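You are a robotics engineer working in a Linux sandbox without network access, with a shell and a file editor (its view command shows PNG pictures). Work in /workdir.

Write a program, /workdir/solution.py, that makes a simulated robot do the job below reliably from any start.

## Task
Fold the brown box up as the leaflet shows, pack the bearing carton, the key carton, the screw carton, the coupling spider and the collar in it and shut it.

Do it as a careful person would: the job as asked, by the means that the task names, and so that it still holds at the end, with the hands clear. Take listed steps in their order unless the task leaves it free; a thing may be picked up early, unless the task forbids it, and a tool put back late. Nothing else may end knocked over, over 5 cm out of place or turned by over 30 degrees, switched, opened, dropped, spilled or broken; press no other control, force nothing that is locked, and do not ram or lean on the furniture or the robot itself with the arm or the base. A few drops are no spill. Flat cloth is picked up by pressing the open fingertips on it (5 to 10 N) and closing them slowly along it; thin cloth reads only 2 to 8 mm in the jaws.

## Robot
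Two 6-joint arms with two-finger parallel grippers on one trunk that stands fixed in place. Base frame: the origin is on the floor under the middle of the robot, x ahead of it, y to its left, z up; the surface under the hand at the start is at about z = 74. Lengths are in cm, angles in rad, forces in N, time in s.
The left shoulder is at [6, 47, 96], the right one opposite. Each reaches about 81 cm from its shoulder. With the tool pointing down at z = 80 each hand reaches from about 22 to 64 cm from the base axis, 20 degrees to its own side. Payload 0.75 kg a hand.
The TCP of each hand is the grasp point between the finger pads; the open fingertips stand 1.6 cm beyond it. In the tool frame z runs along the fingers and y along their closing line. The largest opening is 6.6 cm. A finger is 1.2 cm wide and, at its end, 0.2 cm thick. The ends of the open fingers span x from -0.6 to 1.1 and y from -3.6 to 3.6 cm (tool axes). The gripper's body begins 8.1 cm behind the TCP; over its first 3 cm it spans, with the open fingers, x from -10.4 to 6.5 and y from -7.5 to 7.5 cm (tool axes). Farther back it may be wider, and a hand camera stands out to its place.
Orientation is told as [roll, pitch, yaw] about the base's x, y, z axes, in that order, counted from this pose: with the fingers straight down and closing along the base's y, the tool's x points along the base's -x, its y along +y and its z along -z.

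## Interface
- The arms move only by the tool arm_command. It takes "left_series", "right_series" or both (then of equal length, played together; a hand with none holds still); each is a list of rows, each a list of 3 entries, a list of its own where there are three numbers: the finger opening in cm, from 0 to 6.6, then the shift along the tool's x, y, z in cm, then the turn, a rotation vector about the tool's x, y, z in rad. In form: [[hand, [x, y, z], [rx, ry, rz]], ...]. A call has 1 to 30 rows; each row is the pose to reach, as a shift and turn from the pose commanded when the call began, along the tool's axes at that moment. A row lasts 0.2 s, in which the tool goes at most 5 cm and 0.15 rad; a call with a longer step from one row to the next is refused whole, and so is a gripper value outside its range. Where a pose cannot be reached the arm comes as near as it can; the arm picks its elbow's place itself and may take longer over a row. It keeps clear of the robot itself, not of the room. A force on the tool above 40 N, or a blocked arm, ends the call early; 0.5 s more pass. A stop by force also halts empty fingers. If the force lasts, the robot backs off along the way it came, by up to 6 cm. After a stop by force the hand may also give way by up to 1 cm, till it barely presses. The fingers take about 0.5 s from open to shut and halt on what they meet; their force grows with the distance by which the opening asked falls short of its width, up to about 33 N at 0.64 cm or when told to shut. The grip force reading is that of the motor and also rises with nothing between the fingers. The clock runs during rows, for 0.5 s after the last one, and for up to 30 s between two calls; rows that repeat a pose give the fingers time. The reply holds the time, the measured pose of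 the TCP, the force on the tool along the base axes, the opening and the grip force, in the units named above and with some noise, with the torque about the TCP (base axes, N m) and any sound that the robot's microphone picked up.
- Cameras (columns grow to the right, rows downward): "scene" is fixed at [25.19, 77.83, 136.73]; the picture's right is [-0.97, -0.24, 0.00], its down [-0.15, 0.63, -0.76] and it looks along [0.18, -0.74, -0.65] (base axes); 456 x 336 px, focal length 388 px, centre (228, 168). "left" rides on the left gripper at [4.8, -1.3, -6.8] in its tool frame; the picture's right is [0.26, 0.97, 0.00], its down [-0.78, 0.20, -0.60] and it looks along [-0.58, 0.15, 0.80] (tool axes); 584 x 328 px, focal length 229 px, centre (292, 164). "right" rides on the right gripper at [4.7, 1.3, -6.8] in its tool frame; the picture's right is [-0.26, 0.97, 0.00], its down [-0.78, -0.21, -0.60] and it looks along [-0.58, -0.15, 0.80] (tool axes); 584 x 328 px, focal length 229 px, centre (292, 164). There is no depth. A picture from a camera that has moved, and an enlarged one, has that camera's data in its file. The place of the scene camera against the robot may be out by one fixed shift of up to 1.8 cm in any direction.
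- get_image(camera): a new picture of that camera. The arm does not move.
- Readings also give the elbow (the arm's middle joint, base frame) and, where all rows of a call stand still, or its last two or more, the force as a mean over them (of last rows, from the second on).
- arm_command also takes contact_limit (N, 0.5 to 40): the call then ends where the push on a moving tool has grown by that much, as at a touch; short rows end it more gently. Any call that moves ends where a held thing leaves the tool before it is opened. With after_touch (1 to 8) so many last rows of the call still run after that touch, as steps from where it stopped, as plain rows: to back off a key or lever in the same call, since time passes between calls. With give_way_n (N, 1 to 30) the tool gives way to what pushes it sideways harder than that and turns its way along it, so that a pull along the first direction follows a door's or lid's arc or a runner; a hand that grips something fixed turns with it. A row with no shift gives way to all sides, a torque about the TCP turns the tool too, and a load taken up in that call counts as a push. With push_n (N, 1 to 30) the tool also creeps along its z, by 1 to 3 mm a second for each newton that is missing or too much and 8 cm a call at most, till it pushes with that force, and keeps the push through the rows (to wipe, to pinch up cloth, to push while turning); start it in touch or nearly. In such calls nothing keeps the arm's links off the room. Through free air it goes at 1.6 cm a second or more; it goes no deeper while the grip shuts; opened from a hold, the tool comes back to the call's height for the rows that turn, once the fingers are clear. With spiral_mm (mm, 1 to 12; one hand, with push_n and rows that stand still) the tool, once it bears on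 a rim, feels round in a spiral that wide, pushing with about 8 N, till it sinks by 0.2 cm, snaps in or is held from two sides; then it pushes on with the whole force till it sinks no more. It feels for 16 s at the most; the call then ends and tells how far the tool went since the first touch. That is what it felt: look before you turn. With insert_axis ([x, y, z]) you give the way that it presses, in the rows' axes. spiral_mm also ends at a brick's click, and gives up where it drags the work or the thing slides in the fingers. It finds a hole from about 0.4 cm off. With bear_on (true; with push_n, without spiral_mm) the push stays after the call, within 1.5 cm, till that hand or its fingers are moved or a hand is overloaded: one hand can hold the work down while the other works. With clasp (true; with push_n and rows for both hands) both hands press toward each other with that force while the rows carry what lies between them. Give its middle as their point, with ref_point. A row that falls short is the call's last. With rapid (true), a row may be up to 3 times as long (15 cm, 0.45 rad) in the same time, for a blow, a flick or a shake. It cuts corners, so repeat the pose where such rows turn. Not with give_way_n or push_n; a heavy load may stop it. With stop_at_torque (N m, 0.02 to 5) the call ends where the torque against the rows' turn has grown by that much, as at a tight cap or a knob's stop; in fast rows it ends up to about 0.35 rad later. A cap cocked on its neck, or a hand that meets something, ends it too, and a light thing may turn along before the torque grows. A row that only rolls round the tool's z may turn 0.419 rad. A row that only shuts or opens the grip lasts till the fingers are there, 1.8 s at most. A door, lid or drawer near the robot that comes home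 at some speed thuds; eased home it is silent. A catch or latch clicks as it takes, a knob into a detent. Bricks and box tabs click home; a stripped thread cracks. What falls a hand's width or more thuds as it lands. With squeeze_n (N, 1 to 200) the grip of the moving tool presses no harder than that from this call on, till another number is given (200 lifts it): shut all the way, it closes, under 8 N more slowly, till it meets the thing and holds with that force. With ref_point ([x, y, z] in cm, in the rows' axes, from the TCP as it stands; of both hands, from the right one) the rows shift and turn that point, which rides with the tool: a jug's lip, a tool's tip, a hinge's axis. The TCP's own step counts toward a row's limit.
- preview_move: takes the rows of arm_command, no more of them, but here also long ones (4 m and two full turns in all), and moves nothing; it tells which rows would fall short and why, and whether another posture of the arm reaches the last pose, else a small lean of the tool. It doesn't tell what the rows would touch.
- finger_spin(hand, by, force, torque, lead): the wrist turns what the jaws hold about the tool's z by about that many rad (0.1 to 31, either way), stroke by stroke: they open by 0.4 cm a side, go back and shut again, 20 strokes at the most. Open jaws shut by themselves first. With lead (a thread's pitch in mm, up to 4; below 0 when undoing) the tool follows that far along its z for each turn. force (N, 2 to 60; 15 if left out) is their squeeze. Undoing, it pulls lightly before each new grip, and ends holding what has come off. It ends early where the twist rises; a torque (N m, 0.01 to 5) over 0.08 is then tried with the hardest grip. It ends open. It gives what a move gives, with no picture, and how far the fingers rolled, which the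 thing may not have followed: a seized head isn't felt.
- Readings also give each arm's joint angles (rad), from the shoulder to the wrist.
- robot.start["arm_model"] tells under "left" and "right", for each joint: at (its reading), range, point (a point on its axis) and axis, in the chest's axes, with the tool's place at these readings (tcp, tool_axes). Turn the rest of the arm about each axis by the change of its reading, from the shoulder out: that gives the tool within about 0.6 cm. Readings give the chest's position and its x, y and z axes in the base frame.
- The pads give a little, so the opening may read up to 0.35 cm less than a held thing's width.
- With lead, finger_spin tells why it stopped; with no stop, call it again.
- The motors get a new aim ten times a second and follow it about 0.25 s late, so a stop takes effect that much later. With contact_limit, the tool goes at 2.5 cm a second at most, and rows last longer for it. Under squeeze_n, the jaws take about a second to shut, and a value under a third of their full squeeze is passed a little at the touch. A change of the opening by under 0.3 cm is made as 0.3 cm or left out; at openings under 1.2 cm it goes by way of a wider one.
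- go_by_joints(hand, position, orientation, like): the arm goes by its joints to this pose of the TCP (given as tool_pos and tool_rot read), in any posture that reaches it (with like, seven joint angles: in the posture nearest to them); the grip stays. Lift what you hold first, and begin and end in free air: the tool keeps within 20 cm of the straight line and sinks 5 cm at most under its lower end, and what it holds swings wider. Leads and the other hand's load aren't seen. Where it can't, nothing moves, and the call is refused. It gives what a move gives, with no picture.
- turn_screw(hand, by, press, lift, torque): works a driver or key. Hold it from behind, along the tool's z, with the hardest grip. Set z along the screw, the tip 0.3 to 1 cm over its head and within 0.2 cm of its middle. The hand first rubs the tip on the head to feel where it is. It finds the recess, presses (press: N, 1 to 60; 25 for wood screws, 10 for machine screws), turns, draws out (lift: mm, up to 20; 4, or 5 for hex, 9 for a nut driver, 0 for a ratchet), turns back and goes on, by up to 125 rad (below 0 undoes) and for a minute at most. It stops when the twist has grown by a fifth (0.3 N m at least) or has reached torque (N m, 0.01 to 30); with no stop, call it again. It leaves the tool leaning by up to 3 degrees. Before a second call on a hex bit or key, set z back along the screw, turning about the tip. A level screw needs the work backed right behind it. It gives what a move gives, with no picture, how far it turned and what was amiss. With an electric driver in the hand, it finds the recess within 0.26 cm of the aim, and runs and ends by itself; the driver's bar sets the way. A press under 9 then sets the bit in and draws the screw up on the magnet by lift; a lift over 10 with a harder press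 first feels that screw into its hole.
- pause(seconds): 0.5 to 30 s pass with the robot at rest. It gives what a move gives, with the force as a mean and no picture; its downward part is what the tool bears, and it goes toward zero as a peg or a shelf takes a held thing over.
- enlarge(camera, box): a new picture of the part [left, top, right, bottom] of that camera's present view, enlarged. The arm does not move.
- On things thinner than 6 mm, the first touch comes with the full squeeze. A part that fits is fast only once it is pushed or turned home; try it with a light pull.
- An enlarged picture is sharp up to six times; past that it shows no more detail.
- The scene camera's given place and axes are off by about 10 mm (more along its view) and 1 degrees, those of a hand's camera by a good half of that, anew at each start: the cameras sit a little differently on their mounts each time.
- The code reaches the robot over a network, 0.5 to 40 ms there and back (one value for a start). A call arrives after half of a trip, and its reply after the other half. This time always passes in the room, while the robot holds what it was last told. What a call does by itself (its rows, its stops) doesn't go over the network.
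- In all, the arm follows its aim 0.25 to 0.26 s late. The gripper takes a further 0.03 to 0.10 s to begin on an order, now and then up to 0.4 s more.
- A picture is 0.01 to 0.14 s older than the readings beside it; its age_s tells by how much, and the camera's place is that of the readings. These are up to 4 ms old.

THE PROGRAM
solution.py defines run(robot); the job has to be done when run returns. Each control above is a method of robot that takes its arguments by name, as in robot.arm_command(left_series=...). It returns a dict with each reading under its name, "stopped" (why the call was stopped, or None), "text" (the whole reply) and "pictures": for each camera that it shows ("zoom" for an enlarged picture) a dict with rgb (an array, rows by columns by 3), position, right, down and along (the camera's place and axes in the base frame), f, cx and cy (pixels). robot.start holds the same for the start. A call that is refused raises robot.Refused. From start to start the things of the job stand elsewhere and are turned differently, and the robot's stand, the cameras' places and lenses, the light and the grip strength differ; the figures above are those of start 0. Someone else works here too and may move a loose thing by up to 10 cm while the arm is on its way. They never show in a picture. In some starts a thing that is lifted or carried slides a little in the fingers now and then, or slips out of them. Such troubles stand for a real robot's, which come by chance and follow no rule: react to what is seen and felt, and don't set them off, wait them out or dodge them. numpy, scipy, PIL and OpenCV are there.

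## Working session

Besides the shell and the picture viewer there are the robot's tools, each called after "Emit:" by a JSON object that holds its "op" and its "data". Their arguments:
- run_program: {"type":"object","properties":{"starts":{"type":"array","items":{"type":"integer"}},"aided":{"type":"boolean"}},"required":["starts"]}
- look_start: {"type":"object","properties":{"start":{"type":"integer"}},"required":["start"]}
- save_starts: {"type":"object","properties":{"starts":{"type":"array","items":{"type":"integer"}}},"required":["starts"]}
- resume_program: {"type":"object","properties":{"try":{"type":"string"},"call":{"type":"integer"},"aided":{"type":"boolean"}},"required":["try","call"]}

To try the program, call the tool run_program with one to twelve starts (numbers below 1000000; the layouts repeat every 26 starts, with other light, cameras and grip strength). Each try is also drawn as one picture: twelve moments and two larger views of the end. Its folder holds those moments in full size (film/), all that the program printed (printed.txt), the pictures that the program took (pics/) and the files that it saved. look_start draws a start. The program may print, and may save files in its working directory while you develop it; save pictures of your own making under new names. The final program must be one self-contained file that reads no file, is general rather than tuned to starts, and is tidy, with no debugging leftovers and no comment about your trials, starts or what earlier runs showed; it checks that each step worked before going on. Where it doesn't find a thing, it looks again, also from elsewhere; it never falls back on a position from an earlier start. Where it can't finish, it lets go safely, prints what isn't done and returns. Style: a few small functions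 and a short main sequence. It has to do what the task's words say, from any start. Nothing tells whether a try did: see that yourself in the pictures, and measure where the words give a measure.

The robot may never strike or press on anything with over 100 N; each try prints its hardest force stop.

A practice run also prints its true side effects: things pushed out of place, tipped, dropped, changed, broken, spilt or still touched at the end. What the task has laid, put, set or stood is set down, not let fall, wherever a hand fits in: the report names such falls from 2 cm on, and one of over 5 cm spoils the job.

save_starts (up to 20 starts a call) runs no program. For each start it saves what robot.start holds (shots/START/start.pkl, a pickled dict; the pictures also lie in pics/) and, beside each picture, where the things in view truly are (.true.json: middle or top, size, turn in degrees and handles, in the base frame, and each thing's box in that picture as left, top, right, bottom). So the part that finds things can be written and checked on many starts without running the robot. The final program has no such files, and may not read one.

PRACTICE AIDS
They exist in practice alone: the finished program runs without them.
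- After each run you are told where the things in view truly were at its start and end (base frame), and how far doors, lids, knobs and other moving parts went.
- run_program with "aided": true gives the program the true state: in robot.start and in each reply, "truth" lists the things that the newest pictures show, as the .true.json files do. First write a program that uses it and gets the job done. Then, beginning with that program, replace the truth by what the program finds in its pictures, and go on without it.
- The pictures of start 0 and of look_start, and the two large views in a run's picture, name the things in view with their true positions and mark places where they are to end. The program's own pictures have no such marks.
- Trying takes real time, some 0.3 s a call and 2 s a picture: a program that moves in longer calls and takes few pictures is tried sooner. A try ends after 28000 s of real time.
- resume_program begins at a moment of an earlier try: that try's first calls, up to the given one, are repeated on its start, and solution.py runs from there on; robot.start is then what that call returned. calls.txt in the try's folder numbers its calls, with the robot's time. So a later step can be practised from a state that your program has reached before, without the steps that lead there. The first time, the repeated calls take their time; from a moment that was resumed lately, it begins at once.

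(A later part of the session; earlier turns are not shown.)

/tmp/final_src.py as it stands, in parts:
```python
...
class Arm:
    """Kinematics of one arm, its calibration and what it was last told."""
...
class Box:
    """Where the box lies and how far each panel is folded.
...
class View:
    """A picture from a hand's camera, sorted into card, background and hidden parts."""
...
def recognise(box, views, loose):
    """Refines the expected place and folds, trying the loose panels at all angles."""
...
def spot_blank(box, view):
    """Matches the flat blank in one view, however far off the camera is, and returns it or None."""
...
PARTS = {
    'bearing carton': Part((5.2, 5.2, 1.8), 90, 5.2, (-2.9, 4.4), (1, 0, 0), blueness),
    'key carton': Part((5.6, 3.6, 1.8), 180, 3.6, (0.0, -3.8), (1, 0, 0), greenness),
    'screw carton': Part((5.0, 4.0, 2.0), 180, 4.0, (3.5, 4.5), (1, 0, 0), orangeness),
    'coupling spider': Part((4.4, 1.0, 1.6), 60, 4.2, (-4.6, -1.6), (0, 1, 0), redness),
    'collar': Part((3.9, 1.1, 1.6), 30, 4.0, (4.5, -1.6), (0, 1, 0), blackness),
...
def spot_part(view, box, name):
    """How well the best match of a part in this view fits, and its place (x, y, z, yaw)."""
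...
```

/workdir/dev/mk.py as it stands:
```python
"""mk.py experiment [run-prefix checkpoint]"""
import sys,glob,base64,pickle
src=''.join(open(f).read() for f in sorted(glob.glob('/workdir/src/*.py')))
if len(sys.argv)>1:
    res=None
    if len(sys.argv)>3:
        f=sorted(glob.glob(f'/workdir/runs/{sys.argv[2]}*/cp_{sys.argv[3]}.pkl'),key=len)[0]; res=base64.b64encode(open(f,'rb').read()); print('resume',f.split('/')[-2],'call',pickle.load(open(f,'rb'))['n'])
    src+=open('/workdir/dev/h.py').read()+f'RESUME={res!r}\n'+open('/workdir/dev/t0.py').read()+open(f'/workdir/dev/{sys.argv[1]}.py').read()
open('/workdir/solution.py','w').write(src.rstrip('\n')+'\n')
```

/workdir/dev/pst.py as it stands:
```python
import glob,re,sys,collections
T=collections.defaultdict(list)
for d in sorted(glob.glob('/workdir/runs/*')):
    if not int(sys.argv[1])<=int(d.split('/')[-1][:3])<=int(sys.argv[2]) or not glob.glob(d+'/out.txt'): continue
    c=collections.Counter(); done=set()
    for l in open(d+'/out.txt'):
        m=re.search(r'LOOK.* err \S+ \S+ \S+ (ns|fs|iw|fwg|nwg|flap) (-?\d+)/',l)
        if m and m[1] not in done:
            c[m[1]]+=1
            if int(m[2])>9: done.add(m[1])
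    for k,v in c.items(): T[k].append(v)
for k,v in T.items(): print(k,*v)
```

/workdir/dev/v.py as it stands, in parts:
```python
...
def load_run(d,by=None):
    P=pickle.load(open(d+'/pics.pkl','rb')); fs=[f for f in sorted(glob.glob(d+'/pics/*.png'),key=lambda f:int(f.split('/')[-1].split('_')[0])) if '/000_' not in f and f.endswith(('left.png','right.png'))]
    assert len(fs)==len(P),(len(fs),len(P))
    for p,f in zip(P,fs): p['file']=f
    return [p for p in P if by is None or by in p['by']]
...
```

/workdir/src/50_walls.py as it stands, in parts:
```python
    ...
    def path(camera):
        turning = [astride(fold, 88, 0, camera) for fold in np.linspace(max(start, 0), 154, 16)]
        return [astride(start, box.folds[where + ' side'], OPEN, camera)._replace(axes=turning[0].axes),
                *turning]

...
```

Emit:
{"op": "run_program", "data": {"starts": [46,30,39,27], "aided": true}}

```text
start 46: the program ran to its end; ended at 1979 s after 969 calls; force stops 0; side effects: none; picture: runs/090_start46/film.png
truly, at the start (base frame, cm): brown box middle [39.0, -7.4, 74.1], turned 168.0 degrees; bearing carton middle [53.0, 25.5, 74.9], turned 17.0 degrees; brown box inside top [38.9, -7.6, 74.3], turned 168.0 degrees; key carton middle [56.9, 7.5, 74.9], turned -79.0 degrees; screw carton middle [58.7, -2.7, 75.0], turned 160.0 degrees; coupling spider middle [57.1, -14.1, 74.8], turned 165.0 degrees; collar middle [66.9, -23.7, 74.8], turned 83.0 degrees; brown box right front ear middle [31.0, 5.8, 74.1], turned to -0.0 degrees (shut 90.0, open 0.0); brown box wall top middle [41.9, 6.1, 74.1], turned to 0.0 degrees (shut 90.0, open 0.0); brown box inner wall middle [42.4, 8.7, 74.1], turned to 0.0 degrees (shut 90.0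, open 0.0); brown box front wall middle [41.3, 3.4, 74.1], turned to -0.0 degrees (shut 90.0, open 0.0); brown box right side middle [28.6, -5.2, 74.1], turned to -0.0 degrees (shut 90.0, open 0.0); brown box left front ear middle [51.6, 1.3, 74.1], turned to -0.0 degrees (shut 90.0, open 0.0); brown box back wall middle [36.7, -18.3, 74.1], turned to 0.0 degrees (shut 90.0, open 0.0); brown box right back ear middle [26.4, -16.0, 74.1], turned to 0.0 degrees (shut 90.0, open 0.0); brown box left side middle [49.3, -9.7, 74.1], turned to -0.0 degrees (shut 90.0, open 0.0)
truly, at the end (base frame, cm): brown box wall top middle [33.7, 8.1, 79.0], turned to 90.4 degrees (shut 90.0, open 0.0); brown box front wall middle [33.7, 8.5, 76.6], turned to 89.4 degrees (shut 90.0, open 0.0); brown box inner wall middle [33.6, 7.8, 76.6], turned to 88.7 degrees (shut 90.0, open 0.0); brown box lid flap middle [33.6, 7.3, 76.3], turned to 85.0 degrees (shut 90.0, open 0.0); brown box lid middle [33.6, -0.9, 78.6], turned to 94.7 degrees (shut 90.0, open 0.0); yellow hex key middle [30.5, 41.5, 80.0], turned -90.0 degrees; brown box right side middle [25.4, -0.2, 76.6], turned to 89.7 degrees (shut 90.0, open 0.0); brown box right lid wing middle [25.9, -0.6, 76.8], turned to 89.2 degrees (shut 90.0, open 0.0); brown box back wall middle [33.6, -9.0, 76.6], turned to 87.5 degrees (shut 90.0, open 0.0); brown box left side middle [41.7, -0.2, 76.6], turned to 90.2 degrees (shut 90.0, open 0.0); key block middle [30.5, 41.5, 76.1], turned -90.0 degrees; small drill bush middle [39.8, 41.0, 75.7], turned -90.0 degrees; small drill bush middle [44.9, 41.0, 75.7], turned -90.0 degrees; large drill bush middle [50.0, 41.0, 75.7], turned -90.0 degrees; rest button middle [42.4, 46.0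, 75.5], turned -90.0 degrees; bush block middle [47.5, 43.5, 74.6], turned -90.0 degrees
truly, parts that move: brown box right front ear turns from 90 (shut) to 0 (open) degrees: -0 at the start, -55.1 to 153.4 on the way, 89.6 at the end; brown box wall top turns from 90 (shut) to 0 (open) degrees: 0 at the start, 0 to 96.3 on the way, 90.4 at the end; brown box inner wall turns from 90 (shut) to 0 (open) degrees: 0 at the start, 0 to 110.2 on the way, 88.7 at the end; brown box front wall turns from 90 (shut) to 0 (open) degrees: -0 at the start, -0.2 to 90.5 on the way, 89.4 at the end; brown box right side turns from 90 (shut) to 0 (open) degrees: -0 at the start, -0 to 153.6 on the way, 89.7 at the end; brown box left front ear turns from 90 (shut) to 0 (open) degrees: -0 at the start, -75.4 to 153.1 on the way, 89.6 at the end; brown box back wall turns from 90 (shut) to 0 (open) degrees: 0 at the start, -1.7 to 90.5 on the way, 87.5 at the end; brown box right back ear turns from 90 (shut) to 0 (open) degrees: 0 at the start, -55 to 154.1 on the way, 89.4 at the end

start 30: the program ran to its end; ended at 1851 s after 911 calls; force stops 0; side effects: none; picture: runs/090_start30/film.png
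truly, at the start (base frame, cm): brown box middle [39.3, -7.5, 74.1], turned 15.0 degrees; bearing carton middle [51.0, 17.0, 74.9], turned 77.0 degrees; brown box inside top [39.3, -7.4, 74.3], turned 15.0 degrees; key carton middle [61.3, -8.3, 74.9], turned -106.0 degrees; screw carton middle [55.6, 5.9, 75.0], turned -74.0 degrees; coupling spider middle [60.2, -20.5, 74.8], turned 64.0 degrees; collar middle [60.5, -30.6, 74.8], turned 117.0 degrees; brown box left back ear middle [26.4, 0.5, 74.1], turned to 0.0 degrees (shut 90.0, open 0.0); brown box left lid wing middle [24.6, 11.3, 74.1], turned to 0.0 degrees (shut 90.0, open 0.0); brown box back wall middle [36.6, 3.2, 74.1], turned to -0.0 degrees (shut 90.0, open 0.0); brown box lid middle [33.9, 13.4, 74.1], turned to 0.0 degrees (shut 90.0, open 0.0); brown box left front ear middle [31.9, -21.0, 74.1], turned to -0.0 degrees (shut 90.0, open 0.0); brown box wall top middle [42.8, -20.9, 74.1], turned to -0.0 degrees (shut 90.0, open 0.0); brown box inner wall middle [43.5, -23.5, 74.1], turned to 0.0 degrees (shut 90.0, open 0.0); brown box front wall middle [42.1, -18.2, 74.1], turned to -0.0 degrees (shut 90.0, open 0.0); yellow hex key middle [30.5, 31.5, 80.0], turned -90.0 degrees
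truly, at the end (base frame, cm): yellow hex key middle [30.5, 31.5, 80.0], turned -90.0 degrees; brown box wall top middle [34.1, -13.6, 78.9], turned to 90.6 degrees (shut 90.0, open 0.0); brown box front wall middle [34.1, -14.0, 76.6], turned to 89.4 degrees (shut 90.0, open 0.0); brown box inner wall middle [34.1, -13.3, 76.6], turned to 88.6 degrees (shut 90.0, open 0.0); brown box lid flap middle [34.1, -12.8, 76.7], turned to 86.1 degrees (shut 90.0, open 0.0); key block middle [30.5, 31.5, 76.1], turned -90.0 degrees; small drill bush middle [39.8, 31.0, 75.7], turned -90.0 degrees; brown box lid middle [33.9, -4.6, 78.8], turned to 93.6 degrees (shut 90.0, open 0.0); small drill bush middle [44.9, 31.0, 75.7], turned -90.0 degrees; rest button middle [42.4, 36.0, 75.5], turned -90.0 degrees; brown box left lid wing middle [26.2, -5.0, 76.9], turned to 89.8 degrees (shut 90.0, open 0.0); brown box left side middle [25.8, -5.4, 76.6], turned to 89.7 degrees (shut 90.0, open 0.0); brown box back wall middle [33.8, 3.5, 76.6], turned to 87.4 degrees (shut 90.0, open 0.0); brown box right side middle [42.1, -5.1, 76.6], turned to 90.0 degrees (shut 90.0, open 0.0); large drill bush middle [50.0, 31.0, 75.7], turned -90.0 degrees; star knob middle [30.0, 42.2, 75.1], turned -90.0 degrees
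truly, parts that move: brown box left back ear turns from 90 (shut) to 0 (open) degrees: 0 at the start, -62.3 to 154.2 on the way, 89.4 at the end; brown box left lid wing turns from 90 (shut) to 0 (open) degrees: 0 at the start, 0 to 157.5 on the way, 89.8 at the end; brown box back wall turns from 90 (shut) to 0 (open) degrees: -0 at the start, -2.2 to 90.5 on the way, 87.4 at the end; brown box lid turns from 90 (shut) to 0 (open) degrees: 0 at the start, -3.7 to 93.6 on the way, 93.6 at the end; brown box left front ear turns from 90 (shut) to 0 (open) degrees: -0 at the start, -62.3 to 153.5 on the way, 89.6 at the end; brown box wall top turns from 90 (shut) to 0 (open) degrees: -0 at the start, -0 to 97.4 on the way, 90.6 at the end; brown box inner wall turns from 90 (shut) to 0 (open) degrees: 0 at the start, -0.1 to 108.8 on the way, 88.6 at the end; brown box front wall turns from 90 (shut) to 0 (open) degrees: -0 at the start, -0.2 to 90.6 on the way, 89.4 at the end

start 39: the program ran to its end; ended at 2073 s after 1021 calls; force stops 0; side effects: none; picture: runs/090_start39/film.png
truly, at the start (base frame, cm): brown box middle [36.4, -6.8, 74.1], turned 21.0 degrees; bearing carton middle [56.0, -1.0, 74.9], turned -37.0 degrees; brown box inside top [36.4, -6.6, 74.3], turned 21.0 degrees; key carton middle [50.1, 16.9, 74.9], turned 100.0 degrees; screw carton middle [61.9, -9.7, 75.0], turned 141.0 degrees; coupling spider middle [55.3, -23.1, 74.8], turned -72.0 degrees; collar middle [58.0, -36.6, 74.8], turned -106.0 degrees; brown box inner wall middle [42.4, -22.1, 74.1], turned to 0.0 degrees (shut 90.0, open 0.0); brown box back wall middle [32.4, 3.6, 74.1], turned to -0.0 degrees (shut 90.0, open 0.0); brown box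 lid middle [28.6, 13.4, 74.1], turned to 0.0 degrees (shut 90.0, open 0.0); brown box left back ear middle [22.6, -0.3, 74.1], turned to 0.0 degrees (shut 90.0, open 0.0); brown box left lid wing middle [19.6, 10.2, 74.1], turned to 0.0 degrees (shut 90.0, open 0.0); brown box wall top middle [41.4, -19.6, 74.1], turned to -0.0 degrees (shut 90.0, open 0.0); yellow hex key middle [30.5, 31.5, 80.0], turned -90.0 degrees; brown box right lid wing middle [37.4, 17.2, 74.1], turned to 0.0 degrees (shut 90.0, open 0.0); brown box right back ear middle [42.3, 7.3, 74.1], turned to 0.0 degrees (shut 90.0, open 0.0)
truly, at the end (base frame, cm): yellow hex key middle [30.5, 31.5, 80.0], turned -90.0 degrees; brown box wall top middle [34.2, -13.8, 79.0], turned to 89.7 degrees (shut 90.0, open 0.0); brown box front wall middle [34.2, -14.1, 76.6], turned to 89.4 degrees (shut 90.0, open 0.0); brown box lid flap middle [34.1, -13.0, 77.0], turned to 86.9 degrees (shut 90.0, open 0.0); brown box inner wall middle [34.1, -13.4, 76.6], turned to 89.4 degrees (shut 90.0, open 0.0); key block middle [30.5, 31.5, 76.1], turned -90.0 degrees; small drill bush middle [39.8, 31.0, 75.7], turned -90.0 degrees; brown box lid middle [33.9, -4.7, 78.9], turned to 92.7 degrees (shut 90.0, open 0.0); small drill bush middle [44.9, 31.0, 75.7], turned -90.0 degrees; brown box left lid wing middle [26.1, -5.3, 77.1], turned to 88.7 degrees (shut 90.0, open 0.0); rest button middle [42.4, 36.0, 75.5], turned -90.0 degrees; brown box left side middle [25.7, -5.7, 76.6], turned to 89.7 degrees (shut 90.0, open 0.0); brown box right side middle [42.0, -5.2, 76.6], turned to 89.9 degrees (shut 90.0, open 0.0); brown box back wall middle [33.6, 3.3, 76.6], turned to 87.4 degrees (shut 90.0, open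 0.0); star knob middle [30.0, 42.2, 75.1], turned -90.0 degrees; large drill bush middle [50.0, 31.0, 75.7], turned -90.0 degrees
truly, parts that move: brown box inner wall turns from 90 (shut) to 0 (open) degrees: 0 at the start, 0 to 108.9 on the way, 89.4 at the end; brown box back wall turns from 90 (shut) to 0 (open) degrees: -0 at the start, -1.2 to 90.5 on the way, 87.4 at the end; brown box lid turns from 90 (shut) to 0 (open) degrees: 0 at the start, -3.2 to 92.8 on the way, 92.7 at the end; brown box left back ear turns from 90 (shut) to 0 (open) degrees: 0 at the start, -63.9 to 154.6 on the way, 89.4 at the end; brown box left lid wing turns from 90 (shut) to 0 (open) degrees: 0 at the start, 0 to 155.2 on the way, 88.7 at the end; brown box wall top turns from 90 (shut) to 0 (open) degrees: -0 at the start, -0.1 to 96.3 on the way, 89.7 at the end; brown box right lid wing turns from 90 (shut) to 0 (open) degrees: 0 at the start, 0 to 161.7 on the way, 95.2 at the end; brown box right back ear turns from 90 (shut) to 0 (open) degrees: 0 at the start, -75 to 152.1 on the way, 89.4 at the end

start 27: the program ran to its end; ended at 1870 s after 904 calls; force stops 0; side effects: none; picture: runs/090_start27/film.png
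truly, at the start (base frame, cm): brown box middle [37.5, 1.2, 74.1], turned -2.0 degrees; bearing carton middle [59.7, 28.5, 74.9], turned -67.0 degrees; brown box inside top [37.5, 1.4, 74.3], turned -2.0 degrees; key carton middle [55.7, 20.0, 74.9], turned -1.0 degrees; screw carton middle [57.6, 10.3, 75.0], turned -99.0 degrees; coupling spider middle [56.2, -0.4, 74.8], turned 34.0 degrees; collar middle [54.1, -16.2, 74.8], turned 179.0 degrees; brown box left back ear middle [27.4, 12.6, 74.1], turned to 0.0 degrees (shut 90.0, open 0.0); brown box left lid wing middle [28.8, 23.5, 74.1], turned to 0.0 degrees (shut 90.0, open 0.0); brown box back wall middle [37.9, 12.3, 74.1], turned to -0.0 degrees (shut 90.0, open 0.0); brown box lid middle [38.4, 22.8, 74.1], turned to 0.0 degrees (shut 90.0, open 0.0); brown box left side middle [26.9, 1.6, 74.1], turned to 0.0 degrees (shut 90.0, open 0.0); scrap tray middle [60.0, -64.0, 75.5], turned -90.0 degrees; brown box right lid wing middle [47.9, 22.7, 74.1], turned to 0.0 degrees (shut 90.0, open 0.0); brown box lid flap middle [38.8, 32.9, 74.1], turned to 0.0 degrees (shut 90.0, open 0.0); brown box right back ear middle [48.5, 11.8, 74.1], turned to 0.0 degrees (shut 90.0, open 0.0)
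truly, at the end (base frame, cm): brown box wall top middle [33.4, -13.7, 78.9], turned to 90.6 degrees (shut 90.0, open 0.0); brown box front wall middle [33.4, -14.0, 76.6], turned to 89.4 degrees (shut 90.0, open 0.0); brown box inner wall middle [33.4, -13.3, 76.6], turned to 88.5 degrees (shut 90.0, open 0.0); brown box lid flap middle [33.4, -12.9, 76.7], turned to 86.2 degrees (shut 90.0, open 0.0); brown box lid middle [33.3, -4.7, 78.8], turned to 93.4 degrees (shut 90.0, open 0.0); brown box left lid wing middle [25.6, -5.0, 77.0], turned to 89.3 degrees (shut 90.0, open 0.0); brown box left side middle [25.1, -5.4, 76.6], turned to 89.4 degrees (shut 90.0, open 0.0); brown box back wall middle [33.2, 3.4, 76.6], turned to 87.4 degrees (shut 90.0, open 0.0); brown box right side middle [41.5, -5.3, 76.6], turned to 89.9 degrees (shut 90.0, open 0.0); key block middle [30.5, 51.5, 76.1], turned -90.0 degrees; small drill bush middle [39.8, 51.0, 75.7], turned -90.0 degrees; small drill bush middle [44.9, 51.0, 75.7], turned -90.0 degrees; large drill bush middle [50.0, 51.0, 75.7], turned -90.0 degrees; bush block middle [47.5, 53.5, 74.6], turned -90.0 degrees; large drill bush middle [55.1, 51.0, 75.7], turned -90.0 degrees
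truly, parts that move: brown box left back ear turns from 90 (shut) to 0 (open) degrees: 0 at the start, -60.2 to 154.2 on the way, 89.4 at the end; brown box left lid wing turns from 90 (shut) to 0 (open) degrees: 0 at the start, 0 to 156.7 on the way, 89.3 at the end; brown box back wall turns from 90 (shut) to 0 (open) degrees: -0 at the start, -2 to 90.5 on the way, 87.4 at the end; brown box lid turns from 90 (shut) to 0 (open) degrees: 0 at the start, -3.8 to 93.4 on the way, 93.4 at the end; brown box left side turns from 90 (shut) to 0 (open) degrees: 0 at the start, 0 to 155.1 on the way, 89.4 at the end; brown box right lid wing turns from 90 (shut) to 0 (open) degrees: 0 at the start, 0 to 160.2 on the way, 93.7 at the end; brown box lid flap turns from 90 (shut) to 0 (open) degrees: 0 at the start, 0 to 121.1 on the way, 86.2 at the end; brown box right back ear turns from 90 (shut) to 0 (open) degrees: 0 at the start, -75.8 to 151.7 on the way, 89.4 at the end
```

```bash
cd /workdir; ./sum 090; python dev/pst.py 82 86; python dev/pst.py 88 90
```

```text
== runs/090_start27 82 222 363 411 484 626 845 904 
ns 20/16,ns 92/92,fs 16/15,fs 95/95,iw 16/17,fbe 83/88,ffe 94/88,nbe 81/89,nfe 91/89,fw 92/89 iw 90/88,flap 17/17,bw 39/0 lid 1/-0,bw 1/0 lid -1/-3,fwg 11/17,fwg 97/95,nwg 16/17,nwg 94/93,flap 62/62,bw 20/21 lid 0/-1,bw 88/87 lid 89/93,
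 col 0.1 -0.2;  bea 0.1 -0.0;  key 0.3 0.4;  col -0.0 -0.1; slide scr 57.9 10.0;  scr 0.0 -0.1; slide cou 56.5 -0.6;  cou -0.2 -0.1; 
== runs/090_start30 81 237 396 444 517 659 852 911 
ns 17/16,ns 92/92,fs 6/6,fs 22/21,fs 95/94,iw 16/16,fbe 84/88,ffe 94/88,nbe 82/89,nfe 90/89,fw 92/89 iw 90/88,flap 17/16,bw 40/0 lid 0/-0,bw 1/0 lid -2/-3,fwg 13/17,fwg 96/95,nwg 16/17,nwg 94/94,flap 65/65,bw 20/21 lid 1/-1,bw 88/87 lid 89/94,
 bea 0.3 0.1;  col 0.4 -0.3;  cou 0.2 -0.2; slide key 61.4 -8.6;  key 0.1 -0.1; slide scr 55.8 5.4;  scr 0.1 0.1; 
== runs/090_start39 81 257 416 464 537 749 961 1021 
ns 18/17,ns 93/93,fs 3/4,fs 19/19,fs 95/95,iw 16/16,fbe 84/88,ffe 98/88,nbe 82/89,nfe 91/89,fw 92/89 iw 90/89,flap 16/17,bw 40/0 lid 0/-0,bw 2/0 lid -2/-3,fwg 2/5,fwg 19/22,fwg 97/96,nwg 15/17,nwg 93/93,flap 64/64,bw 19/20 lid 1/-1,bw 89/87 lid 97/93,
 cou 0.2 0.1;  col 0.2 -0.2;  key 0.0 -0.3; slide scr 61.7 -10.0;  scr 0.2 0.0; slide bea 57.7 -1.7;  bea 0.2 -0.3; 
== runs/090_start46 82 241 382 448 522 664 910 969 
ns 17/16,ns 92/91,fs 15/17,fs 95/95,iw 17/16,fbe 84/88,ffe 98/88,nbe 83/89,nfe 91/89,fw 93/89 iw 90/88,flap 17/17,bw 39/0 lid 1/-0,bw 1/0 lid -1/-2,fwg 12/17,fwg 98/98,nwg 17/17,nwg 93/93,flap 64/64,bw 19/22 lid 2/-1,bw 89/88 lid 89/95,
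 bea -0.1 -0.4;  cou -0.0 0.2; slide scr 58.3 -2.8;  scr -0.1 0.1; slide key 56.7 7.2;  key -0.1 -0.2; slide col 66.3 -24.0;  col -0.4 0.2; 
ns 1 1 1 1 1 1 1 1 1 1 1 1 1
fs 3 1 1 1 4 2 1 2 1 1 1 2 1
iw 1 1 1 1 1 1 1 1 1 1 1 1 1
fwg 1 1 2 1 2 2 1 2 1 2 1 2 2
nwg 1 1 1 1 7 1 1 1 1 1 1 1 1
flap 1 1 1 1 1 1 1 1 1 1 1 1 1
flap 1 1 1 1 1
fwg 4 1 1 2 1
nwg 1 1 1 1 1
ns 1 1 1 1
fs 1 2 2 1
iw 1 1 1 1
```

```bash
cd /workdir; for s in 46 39 27; do grep -E 'tuck_flap|press_lid|close_lid' runs/090_start$s/full.txt | tail -9 | cut -c1-150; tail -3 runs/090_start$s/full.txt | cut -c1-150; echo; done; for d in runs/08[126]* runs/090*; do grep LOOK $d/out.txt | tail -1 | grep -oE 'lid [0-9]+/[0-9]+' ; done | tr '\n' ' '
```

```text
956 tuck_flap l e[-0.2 -1.0 0.9] F[1 1 3] w3.18 g2 lid=78
957 tuck_flap l e[-0.2 -1.0 0.8] F[-0 1 3] w3.55 g1 flap=115 lid=81
958 tuck_flap l e[-0.2 -0.9 0.7] F[1 2 -0] w3.33 g2 flap=110 lid=84
959 tuck_flap l e[-0.1 -0.5 0.4] F[1 1 -1] w3.29 g1 flap=93 lid=87
960 tuck_flap l e[0.1 -0.1 0.2] F[-4 6 1] w5.99 g0 bw=87 flap=91
961 press_lid l e[-0.0 0.1 -0.2] F[4 -7 -2] w3.51 g0 
962 press_lid l e[-0.2 0.3 -0.5] F[1 -1 3] w3.51 g0 flap=88
963 press_lid l e[-0.3 0.4 -0.6] F[-2 3 13] w3.48 g0 flap=85
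964 close_lid r e[0.1 -0.0 0.2] F[3 3 -2] w6.59 g0 lid=95
964 close_lid r e[0.1 -0.0 0.2] F[3 3 -2] w6.59 g0 lid=95
966 rise l e[-0.0 0.0 -0.3] F[1 -1 -3] w3.51 g0 
967 stand_back l e[-0.0 -0.0 0.2] F[3 -4 0] w6.59 g0 r e[-0.1 0.1 0.3] F[0 1 -3] w6.59 g0 

1008 tuck_flap r e[-0.2 1.0 0.8] F[1 0 3] w3.22 g2 lid=79 flap=124 @33.9 -5.0 1.7
1009 tuck_flap r e[-0.2 1.0 0.8] F[0 -0 3] w3.33 g2 lid=82 flap=121
1010 tuck_flap r e[-0.2 0.8 0.5] F[-2 -1 -3] w3.33 g1 lid=85 flap=113
1011 tuck_flap r e[-0.1 0.5 0.4] F[-2 -1 -2] w3.29 g1 flap=98
1012 tuck_flap r e[0.0 0.0 0.1] F[-5 -6 2] w5.98 g0 bw=87 flap=90 @33.9 -5.4 1.7
1013 press_lid r e[-0.1 0.1 -0.1] F[4 5 -2] w3.50 g0 lid=88
1014 press_lid r e[-0.2 -0.1 -0.5] F[0 1 3] w3.50 g0 flap=88
1015 press_lid r e[-0.2 -0.1 0.1] F[-3 -1 19] w3.53 g1 
1016 close_lid l e[-0.2 -0.0 0.1] F[3 -4 -3] w6.61 g0 lid=93
1016 close_lid l e[-0.2 -0.0 0.1] F[3 -4 -3] w6.61 g0 lid=93
1018 rise r e[-0.3 -0.1 -0.2] F[-1 0 -4] w3.50 g0 
1019 stand_back l e[-0.2 0.1 0.2] F[0 -0 -4] w6.61 g0 r e[-0.0 0.0 0.2] F[4 4 0] w6.61 g0 

891 tuck_flap r e[0.0 0.9 0.7] F[1 -1 3] w3.10 g2 lid=79
892 tuck_flap r e[-0.0 0.9 0.8] F[1 -1 3] w3.47 g1 lid=82 flap=116 @33.3 -5.0 0.3
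893 tuck_flap r e[-0.0 0.8 0.6] F[-0 -1 -3] w3.22 g2 lid=85 flap=112
894 tuck_flap r e[-0.0 0.5 0.4] F[-1 -2 -3] w3.22 g2 flap=97
895 tuck_flap r e[-0.0 0.2 0.1] F[-4 -5 2] w6.01 g0 flap=91 @33.3 -5.4 0.7
896 press_lid r e[-0.0 -0.0 -0.1] F[4 6 -2] w3.50 g0 lid=88
897 press_lid r e[-0.1 -0.2 -0.5] F[-0 0 2] w3.50 g0 flap=88
898 press_lid r e[-0.2 -0.3 -0.2] F[-0 1 18] w3.53 g1 bw=87
899 close_lid l e[-0.1 -0.0 0.0] F[4 -4 -4] w6.60 g0 lid=93
899 close_lid l e[-0.1 -0.0 0.0] F[4 -4 -4] w6.60 g0 lid=93
901 rise r e[-0.0 -0.1 -0.2] F[0 1 -3] w3.50 g0 
902 stand_back l e[-0.1 0.0 0.1] F[-0 -1 -4] w6.60 g0 r e[-0.1 0.1 0.2] F[3 4 0] w6.60 g0 

lid 94/93 lid 89/93 lid 89/93 lid 90/95 lid 93/94 lid 93/93 lid 89/94 lid 93/94 lid 90/94 lid 94/94 lid 93/94 lid 89/93 lid 93/93 lid 94/94 lid 89/93 lid 89/94 lid 97/93 lid 89/95 
```

```bash
cd /workdir; cp -r src /tmp/src_bak_1915; python dev/mk.py; awk 'length>110{print FILENAME":"FNR": "length}' src/*.py | wc -l; awk 'length>120{print FILENAME":"FNR": "length}' src/*.py; awk 'length>100{print FILENAME":"FNR": "length}' src/*.py | wc -l; python -m pyflakes solution.py 2>&1 | head; python -m pycodestyle --max-line-length=120 solution.py 2>&1 | head; cat dev/mock.py | head -80; cat dev/inbox.py; cat dev/v.py
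```

```text
15
68
python3.13: No module named pyflakes
python3.13: No module named pycodestyle
"""kinematic dry run of solution.py"""
import sys,pickle,runpy,inspect; sys.path.insert(0,'/workdir/dev')
from lib0 import *
from geo import gripper,cloud,cKDTree
CL={w:cloud(gripper(w),1.) for w in range(8)}
from lay import load
COLS={'bearing carton':(30,70,160),'key carton':(40,120,65),'screw carton':(215,110,40),'coupling spider':(200,45,40),'collar':(28,27,30)}
class Mock:
    def __init__(s,n):
        s.start=pickle.load(open(f'/workdir/shots/{n}/start.pkl','rb'));s.start['truth']=[];s.q={h:joints(s.start,h) for h in SIDE};s.w={h:6.6 for h in SIDE}
        th=load(n);b=th['brown box'];s.box=g['Box']([*b['centre'][:2],(b['yaw']+90)%180-90],1 if abs(b['yaw'])<90 else -1)
        th.setdefault('coupling spider',dict(centre=[57,-3,74.8],yaw=0,size=[4.4,4.4,1.6]))
        s.parts={k:[np.array(th[k]['centre']),th[k]['yaw'],np.array(th[k]['size'])] for k in COLS}
    def put(s,arms):
        for a in arms: s.q[a.name]=ik(a.name,*a.told);a.mount=a.mount*0;a.offsets=a.offsets*0;a.card_shade=np.array([165,.47,.06])
    def state(s):
        r=dict(s.start);r['text']='clock'+' heard: click'*any(f.function=='press_home' for f in inspect.stack(0))
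        for h in SIDE:
            p,R=fk(h,s.q[h]);g=-SIDE[h];r[h+'_tool_pos']=p;r[h+'_tool_rot']=to_rpy(R);r[h+'_joint angles']=np.insert(s.q[h]*[g,1,1,g,1,g],2,0);r[h+'_width']=max(s.w[h],.2)
        return r
    def arm_command(s,**k):
        for h in SIDE:
            if h+'_series' in k:
                P=fk(h,s.q[h]);P_w=s.w[h];w,d,a=k[h+'_series'][-1];s.q[h]=iknear(h,P[0]+P[1]@d,P[1]@rv(a),s.q[h]);s.w[h]=w;Q=fk(h,s.q[h])
                for v in s.parts.values():
                    t=P[0]+P[1]@TIP;e=t-v[0]
                    if w<2.7 and np.hypot(*e[:2])<1.6 and e[2]<1.7:
                        m=Q[0]+Q[1]@TIP-t
                        if P_w>1 and w<.1: s.w[h]=v[2][1];v[0]=v[0]+m;v[1]+=np.degrees(lg(Q[1]@P[1].T)[2])
                        else: v[0]=v[0]+m*[1,1,0]
                    elif np.hypot(*e[:2])<1.6: v[0][2]=min(v[0][2],74.3+v[2][2]/2)
        return s.state()
    def pause(s,**k): return s.state()
    enlarge=go_by_joints=pause
    def get_image(s,camera):
        if camera=='scene': return {'text':''}
        import cv2
        p=dict(s.start['pictures'][camera]);a,A=fk(camera,joints(s.start,camera));b,B=fk(camera,s.q[camera])
        for k in('right','down','along'): p[k]=B@A.T@p[k]
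        p['position']=b+B@A.T@(p['position']-a);M=np.c_[p['right'],p['down'],p['along']]
        fr=inspect.stack(0)[1:]
        if not any(f.function=='calibrate' for f in fr): s.box=next((f.frame.f_locals['box'] for f in fr if f.frame.f_locals.get('box')),s.box)
        im=np.zeros((328,584,3),np.uint8);im[:]=(108,116,126)
        def fill(P,c):
            d=(P-p['position'])@M;x=d[:,:2]/np.maximum(d[:,2:],.5)*p['f']+[p['cx']-.5,p['cy']-.5];big=np.zeros((984,1752),np.uint8)
            cv2.fillConvexPoly(layer,cv2.convexHull(((x*3+1)*16).astype(np.int32)),c,shift=4)
        layer=cv2.resize(im,None,fx=3,fy=3)
        for P in np.split(s.box.to_base(s.box.folded(g['CORNERS'])),g['CORNER_SPLITS']): fill(P,(200,170,122))
        for k,(c,yaw,size) in s.parts.items():
            for P in g['part_corners'](k,np.array([*(c-[0,0,size[2]/2]),yaw])): fill(P,COLS[k])
        for P in gripper(s.w[camera])[:2]: fill(P@B.T+b,(25,25,25))
        p['rgb']=cv2.resize(layer,(584,328),interpolation=cv2.INTER_AREA);return {'text':'','pictures':{camera:p}}
KEY=float(sys.argv[2]) if len(sys.argv)>2 else 41.5
g=runpy.run_path('/workdir/solution.py');play=g['Rig'].play
def check(rig,paths,**k):
    if rig.robot.n>int(sys.argv[3] if len(sys.argv)>3 else 1150): sys.exit('too long')
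    worst=[99,99,9,99,0,99]
    for a in rig.arms: a.trim=0
    for i in range(max(map(len,paths.values()))):
        C=[]
        for a in rig.arms:
            p=paths[a][min(i,len(paths[a])-1)] if a in paths else a.aim;c=CL[int(round(max(0,p.width)))];C.append((c-TIP)@p.axes.T+p.tip)
            if a in paths:
                worst[0]=min(worst[0],np.maximum(C[-1][:,0]-18,C[-1][:,2]-83.3).min());worst[3]=min(worst[3],C[-1][c[:,2]<-7,2].min()-74);q=a.joints(p)-a.offsets;worst[2]=min(worst[2],q[4]);worst[4]=max(worst[4],q[1]);worst[5]=min(worst[5],*[np.linalg.norm(np.maximum(np.abs(C[-1]-[x,KEY,z])-h,0),axis=1).min() for x,z,h in((30.5,84.6,[.8,3.6,.8]),(30.5,80,[.4,.4,5]),(30.5,76.1,[3,3,2.1]),(47.5,75.5,[9.5,2,1.5]))])
        worst[1]=min(worst[1],cKDTree(C[0]).query(C[1][::2],distance_upper_bound=5)[0].min())
    if worst[0]<2.5 or worst[1]<2 or worst[2]<.22 or worst[3]<1.2 or worst[4]>1.17 or worst[5]<2: print('call',rig.robot.n+1,[f.function for f in inspect.stack(0)[1:6] if f.function not in('play','move','travel')][:2],'platform %.1f hands %.1f q5 %.2f body z %.1f q2 %.2f key %.1f'%tuple(worst))
    return play(rig,paths,**k)
g['Rig'].play=check
_pl=g['press_lid']
def pl(*a):
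    try: _pl(*a)
    except g['Failed']: pass
_pl.__globals__['press_lid']=pl
_lo=g['lower']
_pl.__globals__['lower']=lambda rig,arm,*P:[_lo(rig,arm,p) for p in P]
g['run'](Mock(int(sys.argv[1])))
import sys; sys.path.insert(0,'/workdir/dev')
from v import *
ims=[]
for run,ns in eval(sys.argv[1]):
    P=load_run(glob.glob(f'/workdir/runs/{run}')[0])
    for n in ns:
        p=next(p for p in P if p['n']>=n); v=view_of(p); b=Box(*p['box'][:2]); im=np.ascontiguousarray(np.uint8(255*(v.rgb/255)**.8)); o=[]
        for name in PARTS:
            q,pl=spot_part(v,b,name)
            if pl is not None and q>.3:
                o.append('%s %.2f %s'%(name[:3],q,pl[:2])); cv2.polylines(im,[cv2.convexHull(np.int32(x)) for x in v.pixels(part_corners(name,pl))[:3]],True,(255,255,0))
        print(run,p['n'],p['hand'],p['by'][0],*o); ims.append(im[:,100:484] if len(sys.argv)>2 else im)
sheet(ims,3 if len(sys.argv)>2 else 2)
"""offline access to the final code"""
import sys,glob,pickle,time,json; sys.path.insert(0,'/workdir/dev')
from PIL import Image
from an import sheet
_f='/tmp/final_src.py'; open(_f,'w').write(''.join(open(f).read() for f in sorted(glob.glob('/workdir/src/*.py')))); exec(compile(open(_f).read(),_f,'exec'))
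np.set_printoptions(precision=2, suppress=True, linewidth=200)
def draw(box,v,label=''):
    im=(255*(v.rgb/255)**.75).astype(np.uint8); im[v.hidden]=im[v.hidden]//2+np.uint8([50,0,50])
    n,p,_=v.outline(box,[box.to_base(box.folded(f)) for f in EDGES])
    for P,c in((v.edges,(255,255,0)),(p,(255,0,0))):
        x=np.round(P).astype(int); x=x[(x>=0).all(1)&(x<v.shape[::-1]).all(1)]; im[x[:,1],x[:,0]]=c
    im=np.ascontiguousarray(im); cv2.putText(im,label,(4,320),0,.5,(0,255,0),1); return im
def load_run(d,by=None):
    P=pickle.load(open(d+'/pics.pkl','rb')); fs=[f for f in sorted(glob.glob(d+'/pics/*.png'),key=lambda f:int(f.split('/')[-1].split('_')[0])) if '/000_' not in f and f.endswith(('left.png','right.png'))]
    assert len(fs)==len(P),(len(fs),len(P))
    for p,f in zip(P,fs): p['file']=f
    return [p for p in P if by is None or by in p['by']]
def view_of(p,arm=None):
    if arm is None: arm=Arm.__new__(Arm); arm.__dict__.update(p['arm'])
    arm.width=p['arm']['width']
    return View(arm,dict(p['pic'],rgb=np.array(Image.open(p['file']).convert('RGB'))))
```

```bash
cd /workdir; awk 'length>104{print FILENAME":"FNR": "$0}' src/*.py | sed 's/^src\///'
```

```text
20_box.py:20:             [(2.72, -18.5), (2.95, -18.8), (6.0, -18.8), (6.27, -18.5), (7.56, -18.5), (7.93, -14.12)])),
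20_box.py:37:                                             (axis[0], s * axis[1]), [(s * u, v) for u, v in outline[::s]])
30_sight.py:122:         normals = -np.c_[sample(np.gradient(smooth, axis=1), points), sample(np.gradient(smooth, axis=0), points)]
30_sight.py:141:         kept = np.flatnonzero((facing[0] != facing[1]) & ~sample(self.hidden, self.pixels(points), True))
30_sight.py:145:         normals *= (np.sign((normals * away).sum(1)) / (np.linalg.norm(normals, axis=1) + 1e-12))[:, None]
30_sight.py:146:         body = filled(self.shape, np.split(self.pixels(box.to_base(box.folded(CORNERS))), CORNER_SPLITS))
30_sight.py:176:         pivots = box.to_base([frames[name][0] @ [*p.pivot, 0] + frames[name][1] for name, p in PANELS.items()])
30_sight.py:177:         hinges = box.lid_side * np.array([box.axes @ frames[name][0] @ [*p.axis, 0] for name, p in PANELS.items()])
30_sight.py:214:         upright = [panel for name in folds if name.endswith(' ear') for panel in (name, PANELS[name].parent)]
30_sight.py:223:             box.folds.update(max((dict(zip(names, folds)) for folds in product(*map(angles, names))), key=score))
32_look.py:27:     anywhere = [product(range(24, 55, 3), range(-30, 31, 3), range(-90, 90, 15), [side]) for side in (1, -1)]
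32_look.py:60:             yield (((view.pixels(box.to_base(view.marks)) - view.targets) * view.across).sum(1) * view.weights)[::4]
32_look.py:65:     values = least_squares(lambda x: np.concatenate([*misses(x), 2 * x[:24] / play]), values, max_nfev=6).x
32_look.py:121:         pose = looking(arm, np.add(point, [0, aside * arm.side, 0]), -90 * arm.side + more, distance, tilt)
32_look.py:153:     share = fit(seen, [view], (), (6, 4, 3, 2, 2, 1, 1), place_play=(0.3, 0.3, 0.5), camera_play=(0.01, 0.001))
40_crease.py:89:         return crease.pose(outside(fold, layout.length - 1.1), roll, width, (-push * sin(fold), push * cos(fold)))
40_crease.py:102:     rig.move(arm, *[pushing(fold, 0) for fold in np.linspace(most, 80, 6)], crease.pose((2, 9), -4), wait=0)
50_walls.py:22:         rising, inward = np.array([s * cos(side), 0, sin(side)]), np.array([-s * sin(side), 0, cos(side)])
50_walls.py:58:     return box.pose([0, v, z] - finger * width / 2 * across, [0, sin(roll), -cos(roll)], [-1, 0, 0], width, push)
50_walls.py:85:     poses = [at_front(box, -8.65 - 6.5 * cos(angle), 6.5 * sin(angle), 45, 3.2, 1) for angle in range(38, 89, 10)]
50_walls.py:95:     rig.move(arm, at_front(box, -14, 2.8, 35, OPEN, -1), at_front(box, -8.8, 3.3, 35, OPEN, -1), step=0.7)
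50_walls.py:103:     rig.move(arm, *[at_front(box, 0.06 * roll - 7.07, 1.3, roll, 1.5, 1, -5 * UP) for roll in (-18, -2)], swing=0.02)
60_parts.py:74:         changes = product((0, -step, step), (0, -step, step), [0], turns if step > 0.3 else (0, -20 * step, 20 * step))
70_pack.py:5: SEARCH_POINTS = [(57, 16), (57, -12), (57, 32), (57, -28), (57, 2), (66, -16), (66, 16), (46, 28), (46, -24),
70_pack.py:40:     beyond = np.abs(low + (high - low) * (5 - low[..., 2:]) / (high - low)[..., 2:])[..., :2].max(2) - 8.15
70_pack.py:46:     return pose.tip + np.array([[-11.5, 0, -11], [6.5, 0, -9], [0, 7.5, -10], [0, -7.5, -10]]) @ pose.axes.T
70_pack.py:51:     return np.linalg.norm(np.maximum(beyond - [PARTS[name].bar[0] / 2, PARTS[name].width / 2], 0), axis=1)
70_pack.py:69:     for tilt, side, skew in product(range(-9, 10, 3), (90, -90), (0, -15, 15, -30, 30) if part.symmetry < 90 else [0]):
70_pack.py:72:             room = min(0.4, wall_room(box, pose), *np.max(hand_corners(pose)[:, ::2] - [STAND_FRONT, STAND_TOP], 1) - 2)
70_pack.py:82:             pose = gripping(place[:3] + GRIP_HEIGHT * UP, heading, lean, camera, min(part.width + 1.8, OPEN))
70_pack.py:86:                            + [part_distance(other, places[other], tips).min() for other in set(places) - {name}])
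70_pack.py:98:     poses = [gripping(top + 0.2 * UP, bearing(top - arm.shoulder), lean, -1, 2.6) for lean in range(0, 45, 2)]
70_pack.py:127:     grip = Pose(seen[:3] + GRIP_HEIGHT * UP, about_z(np.radians(twist) * (name != 'collar')) @ grip.axes, grip.width)
80_lid.py:50:     return box.pose((front + rear) / 2, [0, across[2], -across[1]], [-1, 0, 0], np.linalg.norm(across), push)
80_lid.py:61:     on_flap = on_lid(angle, 16.3 + reach * cos(fold) + 0.15 * sin(fold), reach * sin(fold) - 0.15 * cos(fold))
```

```bash
cd /workdir; cat > /tmp/deg.py <<'E'
import sys; sys.path.insert(0,'/workdir/dev')
from v import *
import warnings; warnings.simplefilter('error')
P=load_run('/workdir/runs/090_start27','look'); p=P[10]
for name,rgb in (('black',np.zeros((328,584,3),np.uint8)),('grey',np.full((328,584,3),(108,116,126),np.uint8)),('card',np.full((328,584,3),(200,170,122),np.uint8)),('white',np.full((328,584,3),255,np.uint8)),('noise',np.random.randint(0,255,(328,584,3),dtype=np.uint8))):
    arm=Arm.__new__(Arm); arm.__dict__.update(p['arm'])
    try:
        v=View(arm,dict(p['pic'],rgb=rgb)); b=Box(*p['box'][:2])
        print(name,len(v.edges),recognise(b,[v],('flap',)),spot_blank(b,v),[spot_part(v,b,k)[0] for k in PARTS])
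    except Exception as e:
        import traceback; print(name,traceback.format_exc()[-500:])
E
python /tmp/deg.py
```

```text
black 0 0.0 None [0, 0, 0, 0, 0]
grey 0 0.0 None [0, 0, 0, 0, 0]
card 0 0.0 None [0, 0, 0, 0, 0]
white 0 0.0 None [0, 0, 0, 0, 0]
noise 13779 0.30934343434343436 None [np.float64(0.7825009564850421), np.float64(0.6864686468646864), 0, np.float64(0.5855293573740176), np.float64(0.8199002574002574)]Exception ignored in: <_io.FileIO name='/workdir/runs/090_start27/pics.pkl' mode='rb' closefd=True>
Traceback (most recent call last):
  File "/workdir/dev/v.py", line 14, in load_run
    P=pickle.load(open(d+'/pics.pkl','rb')); fs=[f for f in sorted(glob.glob(d+'/pics/*.png'),key=lambda f:int(f.split('/')[-1].split('_')[0])) if '/000_' not in f and f.endswith(('left.png','right.png'))]
ResourceWarning: unclosed file <_io.BufferedReader name='/workdir/runs/090_start27/pics.pkl'>
```

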